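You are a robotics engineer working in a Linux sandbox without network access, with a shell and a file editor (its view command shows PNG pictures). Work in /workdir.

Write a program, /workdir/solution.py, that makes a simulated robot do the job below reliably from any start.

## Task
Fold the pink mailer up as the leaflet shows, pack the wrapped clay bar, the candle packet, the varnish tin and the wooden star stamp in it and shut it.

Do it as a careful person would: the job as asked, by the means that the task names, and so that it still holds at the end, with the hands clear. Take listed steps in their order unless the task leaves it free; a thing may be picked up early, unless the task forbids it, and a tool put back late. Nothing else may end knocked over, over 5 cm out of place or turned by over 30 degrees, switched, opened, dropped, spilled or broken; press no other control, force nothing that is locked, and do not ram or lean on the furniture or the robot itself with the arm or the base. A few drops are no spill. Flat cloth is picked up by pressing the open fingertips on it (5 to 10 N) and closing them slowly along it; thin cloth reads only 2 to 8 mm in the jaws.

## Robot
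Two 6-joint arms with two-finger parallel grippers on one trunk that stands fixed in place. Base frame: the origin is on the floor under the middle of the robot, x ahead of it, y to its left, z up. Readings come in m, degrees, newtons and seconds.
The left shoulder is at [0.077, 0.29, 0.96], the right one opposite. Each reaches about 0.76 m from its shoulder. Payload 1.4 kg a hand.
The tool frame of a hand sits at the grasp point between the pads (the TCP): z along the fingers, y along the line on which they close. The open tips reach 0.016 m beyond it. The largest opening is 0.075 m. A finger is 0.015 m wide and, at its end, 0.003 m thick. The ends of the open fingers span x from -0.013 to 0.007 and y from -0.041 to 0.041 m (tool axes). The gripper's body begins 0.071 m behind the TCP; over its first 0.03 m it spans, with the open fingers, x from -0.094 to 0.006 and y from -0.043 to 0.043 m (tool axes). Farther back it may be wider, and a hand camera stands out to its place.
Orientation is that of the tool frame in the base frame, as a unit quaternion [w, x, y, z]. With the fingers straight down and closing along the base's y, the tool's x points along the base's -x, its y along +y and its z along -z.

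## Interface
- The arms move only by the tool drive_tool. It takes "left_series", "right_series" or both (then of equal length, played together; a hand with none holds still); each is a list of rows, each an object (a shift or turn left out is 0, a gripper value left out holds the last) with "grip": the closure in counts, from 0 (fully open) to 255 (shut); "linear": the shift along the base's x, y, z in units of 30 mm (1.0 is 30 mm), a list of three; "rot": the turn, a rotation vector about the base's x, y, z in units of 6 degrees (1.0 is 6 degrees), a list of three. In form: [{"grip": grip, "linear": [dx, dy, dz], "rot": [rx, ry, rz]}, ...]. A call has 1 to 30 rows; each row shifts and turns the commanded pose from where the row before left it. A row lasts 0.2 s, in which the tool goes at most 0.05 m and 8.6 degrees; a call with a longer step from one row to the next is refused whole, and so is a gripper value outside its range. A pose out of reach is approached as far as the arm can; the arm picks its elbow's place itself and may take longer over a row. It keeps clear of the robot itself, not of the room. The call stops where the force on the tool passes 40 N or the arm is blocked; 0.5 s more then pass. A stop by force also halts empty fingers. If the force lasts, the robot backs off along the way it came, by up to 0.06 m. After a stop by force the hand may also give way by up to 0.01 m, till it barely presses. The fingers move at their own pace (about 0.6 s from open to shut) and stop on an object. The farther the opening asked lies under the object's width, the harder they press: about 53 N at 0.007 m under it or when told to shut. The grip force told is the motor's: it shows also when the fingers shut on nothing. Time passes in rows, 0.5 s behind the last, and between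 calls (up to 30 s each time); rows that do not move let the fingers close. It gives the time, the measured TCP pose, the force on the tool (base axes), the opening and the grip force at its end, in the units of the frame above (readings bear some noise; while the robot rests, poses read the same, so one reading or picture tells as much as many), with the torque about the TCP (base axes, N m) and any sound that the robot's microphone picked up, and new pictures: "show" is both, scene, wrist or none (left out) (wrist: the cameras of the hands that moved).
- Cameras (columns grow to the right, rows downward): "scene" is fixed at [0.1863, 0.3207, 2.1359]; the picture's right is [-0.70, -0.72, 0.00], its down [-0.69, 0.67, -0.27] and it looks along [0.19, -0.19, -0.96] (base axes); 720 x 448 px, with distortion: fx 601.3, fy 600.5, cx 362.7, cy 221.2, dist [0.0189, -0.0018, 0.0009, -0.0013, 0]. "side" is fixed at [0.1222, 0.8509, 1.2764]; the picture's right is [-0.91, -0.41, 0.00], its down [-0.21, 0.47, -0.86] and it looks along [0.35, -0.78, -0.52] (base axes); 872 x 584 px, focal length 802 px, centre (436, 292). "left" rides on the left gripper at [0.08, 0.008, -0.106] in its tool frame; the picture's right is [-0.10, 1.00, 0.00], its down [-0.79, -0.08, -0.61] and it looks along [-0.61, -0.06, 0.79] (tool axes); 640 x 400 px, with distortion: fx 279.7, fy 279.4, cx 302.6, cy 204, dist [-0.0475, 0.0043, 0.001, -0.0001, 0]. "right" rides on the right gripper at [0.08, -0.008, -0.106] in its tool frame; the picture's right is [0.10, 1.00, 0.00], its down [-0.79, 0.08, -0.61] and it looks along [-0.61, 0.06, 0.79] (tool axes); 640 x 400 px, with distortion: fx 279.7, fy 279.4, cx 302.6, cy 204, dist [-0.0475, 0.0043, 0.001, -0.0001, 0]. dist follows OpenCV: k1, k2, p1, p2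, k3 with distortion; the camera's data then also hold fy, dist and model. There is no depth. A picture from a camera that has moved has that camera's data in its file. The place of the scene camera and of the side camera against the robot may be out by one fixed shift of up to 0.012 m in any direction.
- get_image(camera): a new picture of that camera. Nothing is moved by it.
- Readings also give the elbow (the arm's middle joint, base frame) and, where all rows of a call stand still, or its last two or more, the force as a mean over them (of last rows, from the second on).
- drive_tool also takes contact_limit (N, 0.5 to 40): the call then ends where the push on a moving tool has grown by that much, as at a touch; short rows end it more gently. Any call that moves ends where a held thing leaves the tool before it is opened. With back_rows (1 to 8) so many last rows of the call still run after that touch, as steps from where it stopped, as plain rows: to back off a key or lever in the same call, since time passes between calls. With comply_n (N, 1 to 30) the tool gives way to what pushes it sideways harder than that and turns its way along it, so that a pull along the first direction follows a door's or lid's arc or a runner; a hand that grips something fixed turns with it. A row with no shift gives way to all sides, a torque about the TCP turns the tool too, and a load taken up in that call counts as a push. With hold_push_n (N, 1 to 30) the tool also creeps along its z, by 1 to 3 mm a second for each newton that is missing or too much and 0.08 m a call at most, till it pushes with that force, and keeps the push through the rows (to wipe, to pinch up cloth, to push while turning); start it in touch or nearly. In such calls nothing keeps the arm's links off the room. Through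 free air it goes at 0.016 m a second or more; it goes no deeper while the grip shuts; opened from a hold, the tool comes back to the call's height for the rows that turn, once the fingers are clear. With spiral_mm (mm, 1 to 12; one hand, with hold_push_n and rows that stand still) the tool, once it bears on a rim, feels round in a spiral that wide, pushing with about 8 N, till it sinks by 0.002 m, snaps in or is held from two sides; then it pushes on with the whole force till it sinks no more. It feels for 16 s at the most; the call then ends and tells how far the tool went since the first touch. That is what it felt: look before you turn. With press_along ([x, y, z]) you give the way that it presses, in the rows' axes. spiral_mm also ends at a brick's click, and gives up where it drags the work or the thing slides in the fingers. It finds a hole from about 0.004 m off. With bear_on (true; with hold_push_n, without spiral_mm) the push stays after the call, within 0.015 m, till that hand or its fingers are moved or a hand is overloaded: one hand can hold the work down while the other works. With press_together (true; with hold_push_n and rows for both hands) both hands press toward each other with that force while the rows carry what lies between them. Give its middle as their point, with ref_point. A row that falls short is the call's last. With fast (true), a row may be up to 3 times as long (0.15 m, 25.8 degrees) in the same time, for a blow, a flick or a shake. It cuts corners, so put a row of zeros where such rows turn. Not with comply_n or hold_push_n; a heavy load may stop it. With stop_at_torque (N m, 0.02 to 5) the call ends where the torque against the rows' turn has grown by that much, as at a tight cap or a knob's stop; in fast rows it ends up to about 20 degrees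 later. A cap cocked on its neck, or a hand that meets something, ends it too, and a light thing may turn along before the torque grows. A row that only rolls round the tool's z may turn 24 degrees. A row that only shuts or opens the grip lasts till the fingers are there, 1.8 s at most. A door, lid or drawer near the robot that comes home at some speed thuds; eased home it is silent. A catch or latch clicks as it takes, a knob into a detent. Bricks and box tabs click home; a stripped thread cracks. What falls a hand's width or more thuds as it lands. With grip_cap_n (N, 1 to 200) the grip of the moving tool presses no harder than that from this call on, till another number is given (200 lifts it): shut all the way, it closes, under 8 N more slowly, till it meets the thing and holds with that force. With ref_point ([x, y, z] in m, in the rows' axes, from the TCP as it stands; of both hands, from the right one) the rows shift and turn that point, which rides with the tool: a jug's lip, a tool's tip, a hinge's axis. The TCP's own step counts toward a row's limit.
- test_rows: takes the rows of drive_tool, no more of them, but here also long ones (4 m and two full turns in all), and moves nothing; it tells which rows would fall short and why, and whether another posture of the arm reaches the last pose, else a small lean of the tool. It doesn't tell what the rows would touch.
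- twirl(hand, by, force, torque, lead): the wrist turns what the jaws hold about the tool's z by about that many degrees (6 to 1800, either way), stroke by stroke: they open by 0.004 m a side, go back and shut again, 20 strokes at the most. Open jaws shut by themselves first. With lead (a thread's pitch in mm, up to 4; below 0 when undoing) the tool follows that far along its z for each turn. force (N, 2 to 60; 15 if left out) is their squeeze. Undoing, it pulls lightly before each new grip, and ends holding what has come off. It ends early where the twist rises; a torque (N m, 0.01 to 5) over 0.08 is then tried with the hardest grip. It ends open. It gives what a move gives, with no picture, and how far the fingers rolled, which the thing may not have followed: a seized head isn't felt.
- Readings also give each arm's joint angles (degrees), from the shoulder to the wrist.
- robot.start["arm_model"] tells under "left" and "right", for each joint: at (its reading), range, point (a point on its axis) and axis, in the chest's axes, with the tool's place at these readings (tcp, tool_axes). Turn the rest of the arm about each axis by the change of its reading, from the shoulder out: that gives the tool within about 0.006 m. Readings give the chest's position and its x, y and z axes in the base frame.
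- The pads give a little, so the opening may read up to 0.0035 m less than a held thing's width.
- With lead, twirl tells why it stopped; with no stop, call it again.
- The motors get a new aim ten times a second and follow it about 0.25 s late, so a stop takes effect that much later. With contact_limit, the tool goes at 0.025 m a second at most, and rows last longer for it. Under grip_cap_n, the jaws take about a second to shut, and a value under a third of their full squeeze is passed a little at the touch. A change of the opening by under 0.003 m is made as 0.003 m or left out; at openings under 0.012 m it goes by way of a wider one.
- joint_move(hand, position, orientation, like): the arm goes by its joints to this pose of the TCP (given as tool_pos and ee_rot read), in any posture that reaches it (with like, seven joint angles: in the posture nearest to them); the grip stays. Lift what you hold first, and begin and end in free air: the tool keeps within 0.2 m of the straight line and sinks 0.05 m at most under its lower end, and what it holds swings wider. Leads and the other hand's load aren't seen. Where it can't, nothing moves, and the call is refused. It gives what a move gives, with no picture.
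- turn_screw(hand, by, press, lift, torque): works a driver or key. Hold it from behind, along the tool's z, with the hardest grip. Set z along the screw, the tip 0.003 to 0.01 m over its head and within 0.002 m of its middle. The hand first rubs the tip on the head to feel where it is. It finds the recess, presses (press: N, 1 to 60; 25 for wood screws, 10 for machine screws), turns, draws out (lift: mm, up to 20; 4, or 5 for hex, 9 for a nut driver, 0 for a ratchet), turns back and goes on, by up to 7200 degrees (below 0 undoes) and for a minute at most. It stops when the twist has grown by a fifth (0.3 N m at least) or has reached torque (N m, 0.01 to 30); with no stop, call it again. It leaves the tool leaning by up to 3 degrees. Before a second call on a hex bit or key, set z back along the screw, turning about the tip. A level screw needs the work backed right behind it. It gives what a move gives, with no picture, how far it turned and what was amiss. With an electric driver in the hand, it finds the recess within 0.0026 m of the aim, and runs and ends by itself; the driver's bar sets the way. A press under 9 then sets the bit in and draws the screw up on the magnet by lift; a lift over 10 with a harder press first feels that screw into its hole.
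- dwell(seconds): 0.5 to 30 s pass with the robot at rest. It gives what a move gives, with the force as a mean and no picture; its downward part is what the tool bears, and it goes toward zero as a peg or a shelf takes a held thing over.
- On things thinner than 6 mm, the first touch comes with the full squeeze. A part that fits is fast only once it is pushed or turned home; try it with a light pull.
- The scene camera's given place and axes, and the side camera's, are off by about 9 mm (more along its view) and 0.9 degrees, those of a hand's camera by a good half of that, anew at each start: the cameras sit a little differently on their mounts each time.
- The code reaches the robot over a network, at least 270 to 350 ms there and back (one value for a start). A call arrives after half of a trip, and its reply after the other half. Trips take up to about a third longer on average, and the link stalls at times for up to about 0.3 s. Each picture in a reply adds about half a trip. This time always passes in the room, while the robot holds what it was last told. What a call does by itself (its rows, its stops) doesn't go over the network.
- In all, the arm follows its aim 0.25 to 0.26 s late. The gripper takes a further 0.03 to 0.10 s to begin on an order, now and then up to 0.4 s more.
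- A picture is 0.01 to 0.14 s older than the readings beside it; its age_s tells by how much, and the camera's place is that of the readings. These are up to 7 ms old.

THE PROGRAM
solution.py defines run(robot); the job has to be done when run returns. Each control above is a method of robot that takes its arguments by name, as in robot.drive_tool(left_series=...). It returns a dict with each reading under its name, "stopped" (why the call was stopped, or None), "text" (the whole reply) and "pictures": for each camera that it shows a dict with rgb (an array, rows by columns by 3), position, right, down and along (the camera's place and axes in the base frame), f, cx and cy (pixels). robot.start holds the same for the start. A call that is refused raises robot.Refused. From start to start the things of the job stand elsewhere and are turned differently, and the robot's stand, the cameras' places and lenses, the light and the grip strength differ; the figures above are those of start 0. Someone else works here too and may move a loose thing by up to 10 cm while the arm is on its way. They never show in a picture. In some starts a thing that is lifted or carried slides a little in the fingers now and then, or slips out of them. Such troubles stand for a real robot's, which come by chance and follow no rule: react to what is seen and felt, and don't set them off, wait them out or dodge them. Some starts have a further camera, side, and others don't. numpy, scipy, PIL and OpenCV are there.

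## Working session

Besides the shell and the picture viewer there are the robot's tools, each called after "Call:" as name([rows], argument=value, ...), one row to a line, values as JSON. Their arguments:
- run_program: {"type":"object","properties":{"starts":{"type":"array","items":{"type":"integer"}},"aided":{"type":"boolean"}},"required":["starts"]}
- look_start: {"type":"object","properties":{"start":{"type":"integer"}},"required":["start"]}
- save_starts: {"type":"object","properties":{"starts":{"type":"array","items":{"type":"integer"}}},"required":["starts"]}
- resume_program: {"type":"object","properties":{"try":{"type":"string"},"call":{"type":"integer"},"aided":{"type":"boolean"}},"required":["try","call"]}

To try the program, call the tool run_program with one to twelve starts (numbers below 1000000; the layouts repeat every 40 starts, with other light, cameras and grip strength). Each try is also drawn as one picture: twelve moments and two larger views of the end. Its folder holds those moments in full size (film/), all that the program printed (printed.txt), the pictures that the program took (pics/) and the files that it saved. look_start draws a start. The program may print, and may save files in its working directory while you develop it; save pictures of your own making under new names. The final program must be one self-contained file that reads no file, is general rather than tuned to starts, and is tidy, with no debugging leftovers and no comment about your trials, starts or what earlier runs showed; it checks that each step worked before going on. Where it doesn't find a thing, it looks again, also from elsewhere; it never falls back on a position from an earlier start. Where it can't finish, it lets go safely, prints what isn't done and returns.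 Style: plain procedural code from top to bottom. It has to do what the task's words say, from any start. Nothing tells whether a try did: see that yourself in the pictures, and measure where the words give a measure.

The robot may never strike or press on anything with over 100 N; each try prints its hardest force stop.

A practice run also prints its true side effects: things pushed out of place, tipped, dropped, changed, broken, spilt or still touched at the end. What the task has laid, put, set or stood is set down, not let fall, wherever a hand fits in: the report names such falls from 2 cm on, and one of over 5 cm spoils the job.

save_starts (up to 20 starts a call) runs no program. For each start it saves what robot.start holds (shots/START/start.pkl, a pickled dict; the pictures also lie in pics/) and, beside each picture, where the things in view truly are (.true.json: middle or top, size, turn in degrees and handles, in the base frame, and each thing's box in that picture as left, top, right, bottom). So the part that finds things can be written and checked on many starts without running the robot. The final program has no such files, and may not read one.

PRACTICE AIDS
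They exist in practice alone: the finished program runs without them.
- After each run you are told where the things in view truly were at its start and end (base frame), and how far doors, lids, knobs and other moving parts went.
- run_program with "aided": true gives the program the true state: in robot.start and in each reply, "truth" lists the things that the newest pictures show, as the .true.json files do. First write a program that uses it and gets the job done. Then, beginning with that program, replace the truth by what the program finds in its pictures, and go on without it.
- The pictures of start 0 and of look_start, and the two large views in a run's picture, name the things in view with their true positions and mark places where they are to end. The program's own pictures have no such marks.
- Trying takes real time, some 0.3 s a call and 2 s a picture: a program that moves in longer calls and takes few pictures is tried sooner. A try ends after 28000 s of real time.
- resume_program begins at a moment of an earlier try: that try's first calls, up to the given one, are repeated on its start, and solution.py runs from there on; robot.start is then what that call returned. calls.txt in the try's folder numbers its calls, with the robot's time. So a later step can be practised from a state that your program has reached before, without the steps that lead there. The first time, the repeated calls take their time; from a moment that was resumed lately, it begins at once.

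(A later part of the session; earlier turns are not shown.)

```bash
cd /workdir && cat src/e_lid.py src/f_run.py src/c_things.py
```

```text
# ---------------------------------------------------------------- the lid

UPRIGHT = 5.0       # the lid's lean while its wings are folded


def lid_lean():
    return fold("back") + fold("lid") - 90


def on_lid(lid, x, way, ahead=0.0):
    """A point so far along the lid from its hinge, and so far ahead of its inner face."""
    radial, onward = ray(along(0, 1, 0), 90 + lid)
    return at(x, 57.5, 60.5) + way * radial + ahead * onward


def by_tuck(lid, tuck, torque=0.0, own=0.0, press=0.0, width=0.0, x=-40.0, reach=20.0, **manner):
    """A waypoint for the jaws on the tuck flap; torque and own are what the lid's crease and its own take."""
    back = along(0, 1, 0)
    radial, onward = ray(back, 90 + lid)
    rod, force = reach * ray(back, 90 + lid + tuck)[0], (torque - own) / 109.5 * onward - press * radial
    return to(on_lid(lid, x, 109.5) + rod, leaning(back, -lid - tuck, 55, along(1, 0, 0)), width,
              np.r_[force, np.cross(force, rod) + own * np.cross(back, UP)], **manner)


def bend_tuck(hand):
    """Pinch the tuck flap on the lid that leans back, bend it well past square and raise the lid with it."""
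    lid, tuck = lid_lean(), fold("tuck")
    if tuck < 35:
        drive(hand, [to(on_lid(lid, -190, 150), by_tuck(lid, 52)["axes"], OPEN, free=True),
                     to(on_lid(lid, -110, 135)), to(on_lid(lid, -40, 130))], step=15)
    else:
        drive(hand, [by_tuck(lid, tuck, width=40, x=-190, reach=32, free=True), by_tuck(lid, tuck, width=40, reach=32)], step=15)
    pinch(hand, "tuck flap", by_tuck(lid - 2, 54, -100, 150) if tuck < 35 else to(width=0))
    if tuck < 60:
        drive(hand, [by_tuck(-40, 90, -110, 210, 6), by_tuck(-42, 123, -140, 290, 6)], step=12, swing=5, rest=1)
        rep('tuck', hand, other(hand), pic='scene')
        drive(hand, by_tuck(-18, 82, 50, 50, 5, reach=28), step=12, swing=5)
    drive(hand, by_tuck(UPRIGHT, 68, 170, 0, 5, reach=34), step=12, swing=5, rest=1)
    rep('lid', hand, other(hand), pic='scene')
    S["folds"].update(lid=90 + UPRIGHT - fold("back"), tuck=68.0)


def leave_tuck(hand):
    tip = tip_now(hand)[0]
    drive(hand, to(), rest=1)
    drive(hand, to(width=30), rest=2)
    drive(hand, [to(tip + along(-70, 0, 0)), to(tip + along(-150, 15, 15), by_tuck(UPRIGHT, 20)["axes"])])


def by_wing(beyond, ahead, width=70.0, push=(0, 0), **manner):
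    """A waypoint for the leading finger's pad, so far beyond the wing's crease and so far ahead of the lid."""
    out, back, lid = along(-1, 0, 0), along(0, 1, 0), lid_lean()
    return to(on_lid(lid, -82 - beyond, 55, ahead - width / 2), leaning(back, -lid, 64, -out), width,
              push[0] * out + push[1] * ray(back, 90 + lid)[1], **manner)


def fold_wing(hand):
    """Push the left wing round with one finger and squeeze it against the lid, which the hand then holds."""
    drive(hand, [by_wing(100, -22, 20, free=True), by_wing(35, -22, 20)])
    more = np.zeros(3)
    for angle, width in ((8, 32), (30, 50), (52, 64), (75, 70), (98, 68), (118, 58), (135, 36)):
        c, s = np.cos(np.radians(angle)), np.sin(np.radians(angle))
        more = strive(hand, by_wing(35 * c + 2 * s, 35 * s - 3 * c - 1, width, crease_torque(angle, 90) / 35 * np.array([-s, c])), more)
        rep('wing', hand)
    drive(hand, by_wing(-21, 3, 0), rest=3)
    rep('crimp', hand, other(hand), pic='scene')
    insist(3 < opening(hand) < 10, "the " + hand + " wing has slipped off the finger")
    drive(hand, to(push=np.r_[-6 * UP, 150 * np.cross(along(0, 1, 0), UP)]), rest=1)
    S["folds"][hand + " wing"] = 100.0


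def leave_wing(hand):
    drive(hand, to())
    drive(hand, [by_wing(-21, 20, 36), by_wing(-6, 36, 56), by_wing(25, 36, 56), by_wing(100, 30, 56)], step=12)


def fold_lid_flaps():
    """The tuck flap comes first, as the folded wings would stop it; one hand always holds the lid for the other."""
    hand, helper = work_with("right")
    hold_at_station(helper, 89)
    inspect(hand)
    bend_tuck(hand)
    follow_hold()
    release(15)
    inspect(helper, "lid")
    work_with(helper)
    fold_wing(helper)
    work_with(hand)
    leave_tuck(hand)
    square_to(helper, along(0, 1, 0), on_lid(lid_lean(), 0, 55, 1.5))
    take_hold(helper)
    rep('left tuck', hand, helper, pic='scene')
    fold_wing(hand)
    leave_wing(hand)
    work_with(helper)
    follow_hold()
    shift_box(S["station"] + [-5, 0, 17], helper)
    rep('shifted', hand, helper, pic='scene')
    leave_wing(helper)
    S["folds"]["lid"] = -4.0
    stand_aside(helper)
    inspect(hand, "lid", "tuck", "left wing", "right wing")
    insist(fold("tuck") > 50 and min(fold("left wing"), fold("right wing")) > 75, "the lid's flaps have not stayed folded")


def prop(hand):
    """Stand one fingertip on the table behind the box, with the other against its back wall."""
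    axes = leaning(along(0, 1, 0), 21, 45, along(1, 0, 0))
    part, foot = CORNER + [0, np.sign(axes[:, 1] @ along(0, 1, 0)) * 35, 0], at(0, 124, 0)
    drive(hand, [touch(foot + along(-130, 10, 70), axes, part=part, width=66, free=True),
                 touch(foot + along(0, 20, 10), axes, part=part, width=66), touch(foot + 6 * UP, axes, part=part, width=66, step=5),
                 touch(foot, axes, -UP, part, 66, step=2.5), touch(foot, axes, -15 * UP, part, 66)], rest=1)
    rep('prop', hand, pic='scene')


def over_corner(lid, tuck, lean, spare=0.0, load=(0, 0)):
    """A waypoint with one fingertip on the tuck flap and the other on the lid, or so far off it."""
    back = along(0, 1, 0)
    onward, (flap, inward) = ray(back, 90 + lid)[1], ray(back, 90 + lid + tuck)
    corner = on_lid(lid, 0, 109.5)
    axes = leaning(back, lean, 36, along(1, 0, 0))
    across = axes[:, 1] * np.sign(axes[:, 1] @ back)
    front = corner + np.interp(lid, [0, 34], [23, 31]) * flap - 2 * inward
    width = min(OPEN, (front - corner + 2 * onward) @ onward / -(across @ onward) + spare)
    return touch(front + across * width / 2, axes, load[0] * onward + load[1] * inward, width=width)


def guide_tuck_in(hand):
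    """Bring the lid down with the tuck flap held back, till its end is inside the front wall; then press on the lid alone."""
    lid = min(lid_lean(), 40)
    start, more = over_corner(lid, fold("tuck"), np.interp(lid, [-5, 34], [-12, -2]), 24), np.zeros(3)
    drive(hand, [to(start["tip"] + 40 * UP, start["axes"], start["width"], free=True), dict(start, step=8)])
    for stage in ((8, 76, -7, 20, (0, 1.5)), (20, 84, -4, 14, (0, 2)), (34, 92, -2, 8, (0, 3)), (42, 102, -7, 2, (0.5, 4)),
                  (48, 112, -12, 0, (1.5, 5)), (55, 113, -18, 0, (2.5, 5.5)), (62, 113, -25, 0, (3.5, 5.5)), (68, 113, -30, 0, (4, 5.5)),
                  *[(71, 113, -33, 0, (4, 5.5))] * 3):
        if stage[0] > lid:
            more = strive(hand, over_corner(*stage), more) * (stage[0] > 30)
            rep(f'close {stage[:2]} {more}', hand, pic='scene')
        if stage[0] > 70 and astray(hand)[2] < 3:
            break
    tip, axes = tip_now(hand)
    rear = np.sign(axes[:, 1] @ along(0, 1, 0)) * np.array([0, 0.5, 0])
    spot, width = tip + axes @ (CORNER + opening(hand) * rear), opening(hand)
    way = np.linalg.norm((spot - on_lid(0, 0, 0)) @ np.c_[along(0, 1, 0), UP])

    def pressing(lid, lean, wider, force):
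        return touch(spot + on_lid(lid, 0, way) - on_lid(71, 0, way), leaning(along(0, 1, 0), lean, 36, along(1, 0, 0)),
                     -force * UP, CORNER + (width + wider) * rear, width + wider)
    for stage in ((71, -33, 0, 5.5), (71, -27, 4, 5.5), (72, -20, 9, 5.5), (75, -12, 14, 6), (82, -4, 20, 8), (90, 0, 24, 12)):
        drive(hand, pressing(*stage), step=4, swing=4, rest=1)
        rep(f'press {stage}', hand, pic='scene')
    let_go(hand)
    rep('pressed', hand, pic='scene')


def press_lid(hand):
    axes = leaning(along(0, 1, 0), 0, 25, along(1, 0, 0))
    drive(hand, [touch(on_lid(90, 0, 96, -60), axes), touch(on_lid(90, 0, 96, -22), axes),
                 touch(on_lid(90, 0, 96, -2), axes, -4 * UP, step=3), touch(on_lid(90, 0, 96, 0), axes, -14 * UP)], rest=2)
    rep('home', hand, pic='scene')
    let_go(hand)


def shut_lid():
    if fold("lid") < 60:
        work_with("left")
        prop("left")
        work_with("right")
        guide_tuck_in("right")
        press_lid("right")
        let_go("left")
    else:
        work_with("right")
        drive("right", touch(on_lid(90, 0, 96, -80), leaning(along(0, 1, 0), 0, 25, along(1, 0, 0)), free=True))
        press_lid("right")
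    S["folds"].update({"lid": 90.0, "tuck": 92.0})
    stand_aside("left")
    inspect("right", "lid")
    insist(lid_lean() > 82, "the lid has not stayed shut")


# ---------------------------------------------------------------- the job

def get_ready():
    for hand in HANDS:
        anchor(hand)
    stand_aside(*HANDS)
    find_blank()
    views = survey()
    insist(any(find_leaflet(view, S["box"]) for view in views), "the leaflet is not in sight")
    for name in ITEMS:
        look_for(name, views)
    find_table(views, S["box"])
    choose_stations()


def in_the_way(name):
    return S["out of the way"][tuple(cells(S["items"][name])[::-1])] < 36 or not any(grips(name, S["items"][name], True))


def clear_away(name):
    look_for(name)
    if in_the_way(name):
        park(name)


def lay_blank():
    stand_aside(*HANDS)
    inspect(other(S["first"]))
    for _ in range(7):
        if np.abs(change_to(S["sideways"]) / [12, 25, 6]).max() < 1:
            stand_aside(*HANDS)
            survey()
            return
        slide_blank(S["sideways"])
        inspect(other(S["first"]))
    raise Setback("the blank does not slide into place")


def pack(name):
    look_for(name)
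    if not is_packed(name):
        if not any(grips(name, S["items"][name], True)):
            park(name)
        hand = next(grips(name, S["items"][name], True))[0]
        stand_aside(other(hand))
        inspect(hand)
        put_in(name)
        stand_aside(hand)
        look_for(name)
        note('packed', name)
        insist(is_packed(name), "the " + name + " does not lie clear of the walls")


def check_contents():
    for name in ITEMS:
        pack(name)


def persist(step, *arguments):
    """Do a step; after a setback let go, look at the mailer again and try anew."""
    for tries_left in (3, 2, 1, 0):
        try:
            if tries_left < 3 and S["scene"]:
                stand_aside(*HANDS)
                for hand in HANDS:
                    anchor(hand)
                inspect("left", *S["folds"])
            return step(*arguments)
        except Setback as trouble:
            print("Setback:", trouble)
            note('setback', trouble)
            back_off()
            if not tries_left:
                raise


def steps():
    yield "find the mailer and the things", get_ready
    for name in ITEMS:
        yield "move the " + name + " out of the way", clear_away, name
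    yield "lay the blank in reach", lay_blank
    yield "raise the front and back walls", raise_long_walls
    sides = other(S.get("first", "left")), S.get("first", "left")
    for side in sides:
        yield "fold the " + side + " ears in", fold_ears, side
    for side in sides:
        yield "roll and lock the " + side + " wall", lock_side, side
    for name in ITEMS:
        yield "pack the " + name, pack, name
    yield "see that all four things are in", check_contents
    yield "fold the lid's flaps", fold_lid_flaps
    yield "shut the lid", shut_lid


def run(robot):
    set_up_arms(robot)
    to_do = steps()
    for what, *step in to_do:
        try:
            persist(*step)
        except Setback:
            print("Not done:", "; ".join([what] + [later[0] for later in to_do]))
            return
    stand_aside(*HANDS)
    print("The mailer is folded, packed and shut.")


# ---------------------------------------------------------------- carrying the things

CARRY = 34.0        # just high enough to pass over the others
# Where each thing lies in the mailer, clear of the lid's wings, and the hand's pitch that fits between the walls there.
PACKED = {"clay bar": (-27, 24, 23), "candle packet": (-27, -25, 17), "varnish tin": (39, 24, 23), "star stamp": (39, -25, 17)}


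def in_mailer(points):
    return (np.asarray(points)[..., :2] - S["box"][:2]) @ about_z(S["box"][2])[:2, :2]


def floor_under(item):
    return CARD * (np.abs(in_mailer(item)) < [90, 56]).all()


def is_packed(name):
    return (np.abs(in_mailer(placed(S["items"][name], flat(item_outline(name)))) - [0, 4]) < [69, 55]).all()


def look_for(name, views=None):
    """Find a thing in the pictures at hand, or else with the hands' cameras, wherever it has got to."""
    near = S["items"].get(name, S["box"])
    targets = [placed(near, [0, 0, 0])] + [np.array([x, y, TABLE]) for x in (380, 600) for y in (330, -330)]
    searches = [overviews("left" if target[1] > 0 else "right", target) for target in targets]
    for view in chained(views or [look("scene")], *searches):
        item = find_item(view, name, near, 560)
        if item is not None:
            S["items"][name] = item
            return
    raise Setback("the " + name + " is not in sight")


def span_of(name, item, heading):
    """How wide a thing is between the pads of a hand with this heading."""
    outline = item_outline(name) @ about_z(item[2] - heading)[:2, :2].T
    rim = np.linspace(outline, np.roll(outline, 1, 0), 40).reshape(-1, 2)
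    return np.ptp(rim[np.abs(rim[:, 0]) < 8, 1])


def around_item(name, item, heading, pitch, lift=0.0, back=0.0):
    """A waypoint with the open jaws on either side of a thing, or so far above and back from there."""
    axes, slant = attitude(heading, pitch), np.sin(np.radians(pitch))
    tip = placed([*item[:2], heading], [5 * slant, 0, floor_under(item) + 7 + 4 * abs(slant) + lift])
    return to(tip - back * axes[:, 2], axes, min(span_of(name, item, heading) + (14 if floor_under(item) else 28), OPEN), free=back > 0)


def grips(name, item, for_packing):
    """The ways to take a thing, best first, each as hand, heading and pitch."""
    oblong, options = ITEMS[name][0] > ITEMS[name][1], []
    turns = range(0, 360, 15) if name == "varnish tin" else (90, 270) if for_packing and oblong else range(0, 360, 90)
    skews, pitches = ([0], [PACKED[name][2]]) if for_packing else ([0, -20, 20, -40, 40], [20, 5, 35, -12, 44, 52, -28])
    for hand, quarter, skew, pitch in product(HANDS, turns, skews, pitches):
        heading, way = item[2] + quarter + skew, item[:2] - S[hand]["point"][0][:2]
        off = abs(wrap(heading - bearing(way)))
        if off < 112 and np.linalg.norm(way) < 720 and (span := span_of(name, item, heading)) < 64:
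            options.append((off / 60 + abs(pitch - 20) / 25 + abs(skew) / 10 + (span > 50)
                            + abs(item[1] - 300 * SIDE[hand]) / 100, hand, heading, pitch))
    around = {hand: surroundings(hand, name) for hand in HANDS}
    for _, hand, heading, pitch in sorted(options):
        if all(is_free(hand, around_item(name, item, heading, pitch, *off), around[hand], -4 if floor_under(item) else 3)
               for off in ((0, 0), (CARRY, 0), (35, 45))):
            yield hand, heading, pitch


def pick_up(name, plan):
    """Look closely at a thing and grip it as the plan says; gives the hand and what the plan gave."""
    for _ in range(4):
        hand, heading, pitch, goal = plan(name)
        expected = S["items"][name]
        item = find_item(glance(hand, around_item(name, expected, heading, pitch, 35, 45)), name, expected, 130, floor_under(expected))
        item = note('item', name, hand, item)
        if item is None:
            stand_aside(hand)
            look_for(name)
            continue
        S["items"][name] = item
        alike = {"varnish tin": 1e-6, "star stamp": 90}.get(name, 180)
        twist = (item[2] - expected[2] + alike / 2) % alike - alike / 2
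        if np.linalg.norm(item[:2] - expected[:2]) < 20 and abs(twist) < 15:
            break
    else:
        raise Setback("the " + name + " is not where it was seen")
    way, span = around_item(name, item, heading + twist, pitch), span_of(name, item, heading + twist)
    drive(hand, to(way["tip"] + 22 * UP, way["axes"], way["width"]), step=12, rest=1)
    drive(hand, to(way["tip"] - 0.7 * astray(hand) * [1, 1, 0]), step=6, rest=2)
    rep('down', hand)
    insist(astray(hand)[2] < 7, "a finger has landed on the " + name)
    drive(hand, to(width=min(span + 8, OPEN)), rest=1)
    drive(hand, to(width=0), rest=7, grip_cap_n=15)
    rep('grip', hand)
    insist(opening(hand) > ITEMS[name][1] - 6, "the jaws have missed the " + name)
    from_item = (tip_now(hand)[0] - placed(item, [0, 0, floor_under(item)])) @ about_z(heading + twist)
    S["load"] = (name, from_item * [1, 0, 1], pitch, wrap(item[2] - heading - twist), opening(hand))
    return hand, goal


def bearing_load(goal, lift, **manner):
    """A waypoint with the gripped thing so far above a place, given with the hand's heading."""
    _, from_item, pitch, _, _ = S["load"]
    return to(placed(goal, from_item + lift * UP), attitude(goal[2], pitch), **manner)


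def carry(hand, way):
    name, _, _, _, width = S["load"]
    drive(hand, [to(tip_meant(hand)[0] + CARRY * UP, step=12)] + way, step=22, rest=1)
    rep('carried', hand)
    insist(opening(hand) > width - 12, "the " + name + " has slipped out of the jaws")


def set_down(hand, goal):
    name, _, _, twist, width = S["load"]
    aim = goal - np.r_[0.7 * astray(hand)[:2], 0]
    drive(hand, [bearing_load(aim, floor_under(goal) + 6, step=6), bearing_load(aim, floor_under(goal) - 1, push=-2 * UP, step=3)], rest=2)
    rep('set', hand)
    drive(hand, to(), rest=1)
    drive(hand, to(width=min(width + 11, OPEN)), rest=3, grip_cap_n=200)
    S["load"] = None
    drive(hand, to(tip_meant(hand)[0] + 85 * UP), step=12)
    S["items"][name] = goal + [0, 0, twist]


def plan_parking(name):
    """A grip on a thing, and a bare place out of the way to which it can be carried and taken again from."""
    item = S["items"][name]
    spots = places((S["bare"] > 62) & (S["out of the way"] > 48))
    spots = spots[(spots % 20 == [10, 0]).all(1)]
    for neighbour in set(S["items"]) - {name}:
        spots = spots[np.linalg.norm(spots - S["items"][neighbour][:2], axis=1) > 100]
    for hand, heading, pitch in islice(grips(name, item, False), 12):
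        shoulder, around = S[hand]["point"][0][:2], surroundings(hand, name)
        best = np.array([np.clip(340 + 3 * pitch, S["edge"] + 60, 480), 380 * SIDE[hand]])
        for spot in sorted(spots, key=lambda p: np.linalg.norm(p - best) + 0.3 * np.linalg.norm(p - item[:2]))[:120:3]:
            for swing in wrap(bearing(spot - shoulder) - heading) + np.array([45, -45, 0]):
                change = np.r_[spot - item[:2], swing]
                stages = (around_item(name, item + k * change, heading + k * swing, pitch, lift)
                          for k, lift in [(1, 0), (1, 85)] + [(k, CARRY) for k in np.arange(0.1, 1, 0.1)])
                if abs(swing) < 170 and all(is_free(hand, way, around, 3) for way in stages) and any(grips(name, item + change, True)):
                    return hand, heading, pitch, np.r_[spot, heading + swing]
    raise Setback("there is no way to move the " + name)


def park(name):
    hand, goal = pick_up(name, plan_parking)
    carry(hand, [bearing_load(goal, CARRY), bearing_load(goal, 16, step=8)])
    set_down(hand, goal)
    item = find_item(look(hand), name, goal, 60)
    insist(item is not None, "the " + name + " is not where it was put")
    S["items"][name] = note('item', name, hand, item)


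def plan_packing(name):
    grip = next(grips(name, S["items"][name], True), None)
    insist(grip, "the " + name + " cannot be gripped as it lies")
    return *grip, np.r_[placed(S["box"], [*PACKED[name][:2], 0])[:2], S["box"][2] + 90]


def put_in(name):
    """Carry a thing low to the side of the box, over its wall and to its place; see that the box is still there."""
    hand, goal = pick_up(name, plan_packing)
    gate = [np.r_[placed(S["box"], [-SIDE[hand] * x, -10, 0])[:2], goal[2]] for x in (215, 145)]
    way = [] if floor_under(S["items"][name]) else [bearing_load(gate[0], CARRY + 4), bearing_load(gate[1], 80), bearing_load(goal, 80)]
    carry(hand, way + [bearing_load(goal, 30, step=10)])
    set_down(hand, goal)
```

```bash
cd /workdir && cat src/b_see.py src/c_survey.py
```

```text
# ---------------------------------------------------------------- cameras

def view_of(name, picture):
    """A picture with its lens, and the best known place and axes of its camera."""
    view = dict(name=name, rgb=picture["rgb"].astype(np.float32), lens=np.array(picture.get("dist", [0.0] * 5)),
                focus=np.array([picture["f"], picture.get("fy", picture["f"])]),
                centre=np.array([picture["cx"], picture["cy"]]))
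    if name in HANDS:
        view["q"] = read_joints(name)
        view["pose"] = camera_pose(S[name], view["q"])
    else:
        view["pose"] = S["scene"] or (
            np.array(picture["position"]) * 1000, square_up(np.c_[picture["right"], picture["down"], picture["along"]]))
    view["hidden"] = hidden_by_arms(view)
    return with_colours(view)


def with_colours(view):
    smooth = cv2.GaussianBlur(view["rgb"], (0, 0), 0.7) + 3
    smooth *= table_colour(view, smooth) ** -1 * 128
    red, green, blue = np.moveaxis(smooth, 2, 0)
    view.update(pink=red - green, grey=smooth.mean(2), tint=np.log(np.dstack([red, blue]) / green[..., None]))
    clear = (view["grey"] > 60) & (view["tint"][..., 0] < 0.13) & (view["hidden"] == 0)
    view["pinkness"] = is_pink(view).astype(np.float32) - clear     # 0 on what may hide the mailer
    return view


def hidden_by_arms(view):
    mask = np.zeros(view["rgb"].shape[:2], np.uint8)
    for hand in HANDS:
        for *centre, radius in balls(S[hand], read_joints(hand), S["reply"][hand + "_width"] * 1000) if hand != view["name"] else []:
            ahead = (centre - view["pose"][0]) @ view["pose"][1]
            if ahead[2] > max(40, 0.5 * np.hypot(*ahead[:2])):
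                cv2.circle(mask, project(view, centre).astype(int).tolist(), int((radius + 12) * view["focus"][0] / ahead[2]), 1, -1)
    return mask


def table_colour(view, rgb):
    """The usual colour of the bare table in a picture; all colours are taken relative to it."""
    spots = np.mgrid[300:640:8, -520:520:8, TABLE:TABLE + 1].reshape(3, -1).T
    pixels = project(view, spots)[None]
    colours = sample(rgb, pixels)[0][sample(view["hidden"], pixels, 1)[0] == 0]
    colours = colours[(colours.min(1) > 45) & (colours[:, 0] < 1.3 * colours[:, 1])]
    return np.median(colours, 0) if len(colours) > 30 else np.full(3, 128, np.float32)


def look(name):
    return view_of(name, call("get_image", camera=name)["pictures"][name])


def project(view, points, pose=None):
    place, axes = pose or view["pose"]
    c = (np.asarray(points, float) - place) @ axes
    depth = np.maximum(c[..., 2], 1.0)
    x, y = c[..., 0] / depth, c[..., 1] / depth
    k1, k2, p1, p2 = view["lens"][:4]
    r = np.minimum(x * x + y * y, 4.0)
    k = 1 + k1 * r + k2 * r * r
    return np.stack([x * k + 2 * p1 * x * y + p2 * (r + 2 * x * x),
                     y * k + p1 * (r + 2 * y * y) + 2 * p2 * x * y], -1) * view["focus"] + view["centre"]


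def sample(image, pixels, outside=0.0):
    pixels = np.asarray(pixels, np.float32)
    return cv2.remap(image, pixels[..., 0], pixels[..., 1], cv2.INTER_LINEAR, borderValue=(outside,) * 3)


def fit(errors, x, rounds=3, soft=1.0, plain=0):
    """Least squares that ignores outliers, except among the last `plain` errors; gives x and its covariance."""
    x = np.array(x, float)
    for _ in range(rounds):
        now = errors(x)
        slopes = np.array([errors(x + 0.01 * e) - now for e in np.eye(len(x))]).T / 0.01
        step = np.zeros(len(x))
        for widen in (4, 2, 1, 1):
            weight = 1 / np.sqrt(1 + ((now + slopes @ step) / soft / widen) ** 2)
            weight[len(now) - plain:] = 1
            weighted = slopes * weight[:, None]
            normal = weighted.T @ weighted + 1e-9 * np.eye(len(x))
            step = -np.linalg.solve(normal, weighted.T @ (now * weight))
        x += step
    return x, np.linalg.inv(normal)


# ---------------------------------------------------------------- the mailer in a picture

def along_edges(corners, gap=4.0):
    """Points along the longer sides of a polygon, and the side's direction at each."""
    points, ways = [], []
    for a, b in zip(corners, np.roll(corners, -1, 0)):
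        length = np.linalg.norm(b - a)
        if length >= 7:
            count, way = max(1, int((length - 3) / gap)), (b - a) / length
            points += [a + way * (1.5 + (i + 0.5) * (length - 3) / count) for i in range(count)]
            ways += [way] * count
    return flat(points), flat(ways)


RIMS = {name: along_edges(panel[3]) for name, panel in PANELS.items()}


def rims(poses, eye):
    """Points along the edges of all panels, on the faces that are turned to the eye, and the edges' directions."""
    points, ways = [], []
    for name, (rim, way) in RIMS.items():
        axes, shift = poses[name]
        face = np.clip(8 * axes[:, 2] @ unit(eye - shift - axes @ rim[0]), -1, 1) * CARD / 2
        points.append((rim + face * UP) @ axes.T + shift)
        ways.append(way @ axes.T)
    return np.vstack(points), np.vstack(ways)


def draw(poses, shape, to_pixels):
    """The mailer's silhouette."""
    mask = np.zeros(shape, np.uint8)
    for name, panel in PANELS.items():
        corners = to_pixels(flat(panel[3]) @ poses[name][0].T + poses[name][1]).clip(-4000, 4000)
        cv2.fillPoly(mask, [np.round(corners * 8).astype(np.int32)], 1, shift=3)
    return mask


def silhouette(view, poses, pose=None):
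    return draw(poses, view["grey"].shape, lambda points: project(view, points, pose))


def meet_edges(view, poses, pose, reach):
    """For the points of the rims that lie on the silhouette: the nearest step from pink to not pink across it."""
    points, ways = rims(poses, pose[0])
    pixels = project(view, points, pose)
    way = project(view, points + ways, pose) - pixels
    across = np.c_[way[:, 1], -way[:, 0]] / (np.linalg.norm(way, axis=1)[:, None] + 1e-9)
    ahead = (points - pose[0]) @ pose[1]
    slack = 1.5 + 1.5 * view["focus"][0] / np.maximum(ahead[:, 2], 50)
    cover = sample(silhouette(view, poses, pose), pixels + np.array([-1, 1])[:, None, None] * slack[:, None] * across).astype(int)
    index = np.nonzero((cover[0] != cover[1]) & (np.hypot(ahead[:, 0], ahead[:, 1]) < 1.6 * ahead[:, 2]))[0]
    if len(index) == 0:
        return index, pixels[index], across[index]
    pixels, across = pixels[index], (across * (cover[0] - cover[1])[:, None])[index]
    offsets = np.arange(-reach - 4, reach + 4.01, 0.5)
    line = pixels[:, None] + offsets[None, :, None] * across[:, None]
    pink, grey = sample(view["pink"], line), sample(view["grey"], line)
    drop = pink[:, 6:-10] - pink[:, 10:-6]
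    clean = (pink[:, 2:-14] > 18) & (pink[:, 14:-2] < 0.45 * pink[:, 2:-14]) & (grey[:, 16:] > 0.42 * grey[:, :-16])
    offsets = offsets[8:-8]
    score = np.where(clean, drop, 0) * (1 - 0.3 * np.abs(offsets) / reach)
    best, rows = np.clip(score.argmax(1), 1, len(offsets) - 2), np.arange(len(index))
    a, b, c = drop[rows, best - 1], drop[rows, best], drop[rows, best + 1]
    found = pixels + (offsets[best] + 0.5 * np.clip(0.5 * (a - c) / np.minimum(a - 2 * b + c, -1e-3), -1, 1))[:, None] * across
    good = (score[rows, best] > 7) & ((found > 4) & (found < np.array(view["pink"].shape[::-1]) - 5)).all(1)
    good &= sample(view["hidden"], found[None])[0] == 0
    return index[good], found[good], across[good]


def misses(view, points, met, pose=None):
    index, found, across = met
    return ((project(view, points[index], pose) - found) * across).sum(1)


def fit_camera(view, box, reaches, spread):
    """Turn and shift a camera till the flat blank fits its picture; gives the pose and the edges met, or None."""
    poses, (place, axes), x = panel_poses(box, {}), view["pose"], np.zeros(6)
    points = rims(poses, place)[0]
    for reach in reaches:
        met = meet_edges(view, poses, (place + x[3:], turn(x[:3]) @ axes), reach)
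        if len(met[0]) < 30:
            return None

        def errors(x):
            return np.r_[misses(view, points, met, (place + x[3:], turn(x[:3]) @ axes)), x / spread * reach / 2]
        x = fit(errors, x, 1, max(0.4, reach / 6), 6)[0]
    close = np.abs(errors(x)[:-6]) < 1
    if close.sum() < max(60, 0.7 * len(close)):
        return None
    return (place + x[3:], turn(x[:3]) @ axes), tuple(part[close] for part in met)


SLACK = {"lid": 4.0, "tuck": 5.0, "left wall": 4.0, "right wall": 4.0}      # how far a crease may be from where it is thought to be


def pixel_size(view, box):
    return np.linalg.norm(placed(box, [0, 0, 30]) - view["pose"][0]) / view["focus"][0]


def fit_mailer(views, box, folds, reaches=(20, 13, 8, 5, 3.5), doubtful=()):
    """Move the mailer and its bent creases till its outline fits the pictures; gives both, or None."""
    guess = np.r_[box, list(folds.values())]
    x, spread = guess, np.r_[40, 40, 20, [SLACK.get(name, 3.0) * (2 if name in doubtful else 1) for name in folds]]
    sizes = [pixel_size(view, box) for view in views]
    for reach in reaches:
        poses = panel_poses(x[:3], dict(zip(folds, x[3:])))
        met = [meet_edges(view, poses, view["pose"], max(2, round(reach / size))) for view, size in zip(views, sizes)]
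        if sum(len(edges[0]) for edges in met) < 40:
            return None

        def errors(x):
            poses = panel_poses(x[:3], dict(zip(folds, x[3:])))
            return np.concatenate([misses(view, rims(poses, view["pose"][0])[0], edges) * size / (0.8 + 0.25 * size)
                                   for view, edges, size in zip(views, met, sizes)] + [4 * (x - guess) / spread])
        x = fit(errors, x, 1, max(0.8, reach / 6), len(x))[0]
    return (x[:3], dict(zip(folds, x[3:]))) if (np.abs(errors(x)[:-len(x)]) < 2).mean() > 0.6 else None


def from_above(view, image, gap, height, outside=0.0):
    """The table as a map: rows run along x and columns along y."""
    xs, ys = np.arange(-50, 1000, gap), np.arange(-800, 800, gap)
    grid = np.stack(np.meshgrid(xs, ys, [TABLE + height], indexing="ij"), -1)[:, :, 0]
    return sample(image.astype(np.float32), project(view, grid), outside), xs, ys


def is_pink(view):
    red, blue = np.moveaxis(view["tint"], 2, 0)
    return (red > 0.17) & (blue > -0.15 - 0.1 * red) & (blue < 0.75 * red) & (view["grey"] > 35)


def is_table(view):
    return (np.abs(view["tint"]).max(2) < 0.085) & (view["grey"] > 70) & (view["grey"] < 175)


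def search_mailer(view, folds, near, turns, gap=6.0):
    """The pose in which the mailer best covers what is pink, among those turned so far from a given one."""
    chart, xs, ys = from_above(view, view["pinkness"], gap, 0)
    half, eye, best = int(330 / gap), view["pose"][0], (-np.inf, None)
    chart = cv2.copyMakeBorder(chart, half, half, half, half, cv2.BORDER_CONSTANT)

    def shadow(points):
        cast = eye + (points - eye) * (eye[2] - TABLE) / np.maximum(eye[2] - points[:, 2:], 20)
        return (cast[:, :2] - near[:2])[:, ::-1] / gap + half
    for angle in near[2] + np.array(turns):
        shape = draw(panel_poses([*near[:2], angle], folds), (2 * half + 1,) * 2, shadow).astype(np.float32)
        match = cv2.matchTemplate(chart, shape - 0.3 * cv2.dilate(shape, np.ones((7, 7))), cv2.TM_CCORR)
        i, j = np.unravel_index(match.argmax(), match.shape)
        best = max(best, (match[i, j], (xs[i], ys[j], wrap(angle))))
    return np.array(best[1], float)


def disagreement(views, box, folds):
    """The area of table that the mailer would cover in this state, less the pink that it would."""
    poses = panel_poses(box, folds)
    return -np.mean([view["pinkness"][silhouette(view, poses) > 0].sum() * pixel_size(view, box) ** 2 for view in views])


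def try_creases(views, box, folds, names):
    """Try each of these creases at all its angles, and keep what fits clearly better than the one expected."""
    for name in names:
        expected = folds.get(name, 0.0)
        angle = min([expected, *range(-66 if name == "lid" else -6, 130, 6)],
                    key=lambda a: disagreement(views, box, {**folds, name: a}) + 3 * abs(a - expected))
        folds = {**folds, name: angle}
    return folds


# ---------------------------------------------------------------- calibration

FINGER_CORNERS = np.array([[6.3, -39.0, 15.8], [6.3, 39.0, 15.8]])
FLAT_RIM = rims(panel_poses((0, 0, 0), {}), [0, 0, 1e5])[0] - TABLE * UP


def find_fingertip(grey, guess):
    """The peak of the dark finger near a pixel."""
    left, top = int(guess[0]) - 40, int(guess[1]) - 45
    patch = cv2.resize(grey[top:top + 95, left:left + 80], None, fx=4, fy=4)
    dark, light = np.percentile(patch, 6), np.percentile(patch, 65)
    count, labels, stats, _ = cv2.connectedComponentsWithStats((patch < (dark + light) / 2).astype(np.uint8))
    if count < 2 or light < 1.5 * dark:
        return None
    finger = 1 + np.argmax(stats[1:, cv2.CC_STAT_AREA])
    peak = stats[finger, cv2.CC_STAT_TOP]
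    columns = np.nonzero(labels[peak + 4:peak + 12] == finger)[1]
    if peak < 2 or not 3 < len(columns) / 32 < 12:
        return None
    return np.array([left + (columns.mean() + 0.5) / 4 - 0.5, top + (peak + 1) / 4 - 0.5])


def mounted(arm, cal):
    return arm["mount"][0] + cal[15:18], turn(cal[12:15]) @ arm["mount"][1]


def find_fingertips(hand, views):
    """The open fingertips' pixels; the brightest of several pictures has a clean background."""
    grey = np.max([view["grey"] for view in views], 0)
    tips = [find_fingertip(grey, guess) for guess in project(views[0], FINGER_CORNERS, S[hand]["mount"])]
    return None if tips[0] is None or tips[1] is None else np.array(tips)


def off_by(view, met, box, cal=None):
    """By how many pixels the flat blank's edges miss those that a hand's camera met."""
    return misses(view, placed(box, FLAT_RIM), met, camera_pose(S[view["name"]], view["q"], cal))


def calibrate(sightings, box):
    """Fit both arms' errors and the flat blank's pose to the edges that the hands' cameras met.

    Sightings from before the blank was last moved count with the pose that it had then."""
    def errors(x):
        parts, cals = [], dict(zip(HANDS, (x[:18], x[18:36])))
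        for view, met, then in S["sightings"] + sightings:
            parts.append(off_by(view, met, x[36:] if then is None else then, cals[view["name"]]) * np.sqrt(12 / len(met[0])))
        for hand, (view, pixels) in S["fingertips"].items():
            parts.append((project(view, FINGER_CORNERS, mounted(S[hand], cals[hand])) - pixels).ravel() / 0.4)
        return np.concatenate(parts + [x[:18] / CAL_SPREAD, x[18:36] / CAL_SPREAD])
    x = fit(errors, np.r_[S["left"]["cal"], S["right"]["cal"], box], 2, 2.0, 36 + 4 * len(S["fingertips"]))[0]
    S["left"]["cal"], S["right"]["cal"] = x[:18], x[18:36]
    return x[36:]


# ---------------------------------------------------------------- looking about

# For the left hand: heading off the arm's own, pitch, roll, and the camera's distance from what it looks at.
SURVEY = [(95, -22, -12, 300), (55, 8, 10, 240), (15, 28, -20, 210), (-10, 15, 22, 200),
          (-30, 40, 0, 200), (-65, 20, 20, 210), (-100, -15, 12, 260)]
OVERVIEWS = [(-15, 5, 0, 330), (-40, 0, 0, 360), (15, -5, 0, 360)]


def stand_aside(*hands):
    for hand in hands:
        travel(hand, to(np.array([260.0, 470.0 * SIDE[hand], 980.0]), attitude(-10 * SIDE[hand], 15)))


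def viewpoint(hand, target, heading, pitch, roll, distance):
    """A waypoint from which the hand's camera sees the target, or None."""
    arm, around = S[hand], surroundings(hand)
    axes = attitude(bearing(target - arm["point"][0]) + heading * SIDE[hand], pitch, roll * SIDE[hand])
    tip = target - distance * axes @ arm["mount"][1][:, 2] - axes @ (arm["mount"][0] - TIP)
    tip[2] = max(tip[2], TABLE + 55)
    tip[0] += max(0, 260 - (tip + axes @ (arm["mount"][0] - TIP))[0])
    for inward in (0, 40, 80):
        way = to(tip + inward * unit(np.r_[arm["point"][0][:2] - tip[:2], 0]), axes, OPEN, free=True)
        if is_free(hand, way, around, 20):
            return way
    return None


def glance(hand, way):
    """Move a hand and take its camera's picture there."""
    drive(hand, way, rest=1)
    for _ in range(4):
        before = read_joints(hand)
        drive(hand, to(), show="wrist")
        if np.abs(read_joints(hand) - before).max() < 0.12:
            break
    learn_friction(hand)
    return view_of(hand, S["reply"]["pictures"][hand]) if hand in S["reply"]["pictures"] else look(hand)


def overviews(hand, target):
    """Pictures of a place from a hand's camera, one after the other, each from elsewhere."""
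    for stance in OVERVIEWS:
        way = viewpoint(hand, target, *stance)
        if way is not None:
            yield glance(hand, way)


def blank_in(view):
    """The flat blank's pose by one picture alone, or None."""
    seen = fit_mailer([view], search_mailer(view, {}, np.array([400.0, 0.0, 0.0]), range(-180, 180, 5)), {}, (30, 20, 12, 8, 5))
    return seen and seen[0]


def find_blank():
    """A first rough idea of where the blank lies and the leaflet stands."""
    for view in chained([look("scene")], *(overviews(hand, np.array([450.0, 0.0, TABLE])) for hand in HANDS)):
        S["box"] = blank_in(view)
        if S["box"] is not None:
            return find_leaflet(view, S["box"])
    raise Setback("the mailer is not in sight")


def survey():
    """Look at the flat blank from many sides, to learn its pose and the errors of the arms and cameras."""
    sightings, views, scenes, box = [], [], [], S["box"]
    before = blank_in(look("scene"))
    calibrate([], box)
    for hand in HANDS:
        own = []
        for stance in SURVEY:
            way = viewpoint(hand, placed(box, [0, 40, 0]), *stance)
            if way is None:
                continue
            own.append(glance(hand, way))
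            known = sum(view["name"] == hand for view, _, _ in S["sightings"] + sightings)
            spread = np.array([2, 2, 2, 6, 6, 6]) if known > 1 else np.array([5, 5, 5, 20, 20, 20])
            seen = fit_camera(own[-1], box, (30, 20, 12, 6, 3, 3), spread)
            if seen is None and not known:
                guess = search_mailer(own[-1], {}, box, range(-15, 20, 5))
                seen = fit_camera(own[-1], guess, (30, 20, 12, 6, 3, 3), spread)
                box = guess if seen else box
            if seen:
                sightings.append((own[-1], seen[1], None))
                box = calibrate(sightings, box)
        pixels = find_fingertips(hand, own) if own else None
        if pixels is not None:
            S["fingertips"][hand] = (own[0], pixels)
        scenes.append(look("scene"))
        stand_aside(hand)
        views += own
    sightings = [(view, met, None) for view, met, _ in sightings if np.mean(off_by(view, met, box) ** 2) < 2.5 ** 2]
    for hand in HANDS:
        insist(sum(view["name"] == hand for view, _, _ in S["sightings"] + sightings) > 3, "the " + hand + " camera does not find the blank")
    box = calibrate(sightings, box)
    scene = look("scene")
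    after = blank_in(scene)
    insist(before is None or after is None or np.linalg.norm(after[:2] - before[:2]) < 4, "the blank has been moved")
    S["box"] = box
    S["sightings"] += [(view, met, box) for view, met, _ in sightings]
    for view in views:
        view["pose"] = camera_pose(S[view["name"]], view["q"])
    if after is not None:
        scene["pose"] = (scene["pose"][0] + np.r_[box[:2] - after[:2], 0], scene["pose"][1])
    seen = fit_camera(scene, box, (20, 12, 6, 3, 3), np.array([1.0, 1.0, 1.0, 15, 15, 15]))
    insist(seen, "the scene camera does not find the blank")
    S["scene"] = seen[0]
    note('survey', sightings)
    return [dict(view, pose=S["scene"]) for view in [scene] + scenes] + views


def recognise(views, doubtful, turns):
    """The mailer's pose and folds by these pictures, the scene camera's first; or None."""
    box, folds = search_mailer(views[0], S["folds"], S["box"], turns), S["folds"]
    if disagreement(views, S["box"], folds) < disagreement(views, box, folds) + 1000:
        box = S["box"]
    for _ in range(2 if len(doubtful) > 5 else 1):
        box = (fit_mailer(views, box, folds, (20, 12), doubtful) or [box])[0]
        folds = try_creases(views, box, folds, doubtful)
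    return fit_mailer(views, box, folds, doubtful=doubtful)


def inspect(hand, *doubtful):
    """Find the mailer's pose anew with a free hand's camera and the scene camera, and the angles of the doubtful creases."""
    turns = range(-30, 35, 5)
    for view in overviews(hand, placed(S["box"], [0, 30, 40])):
        views = [look("scene"), view]
        seen = recognise(views, doubtful, turns)
        seen = note('inspect', views, doubtful, seen)
        if seen:
            S["box"] = seen[0]
            S["folds"].update({name: seen[1][name] for name in doubtful})
            return views
        turns = range(-180, 180, 6)
    raise Setback("the mailer is not as it was left")
```

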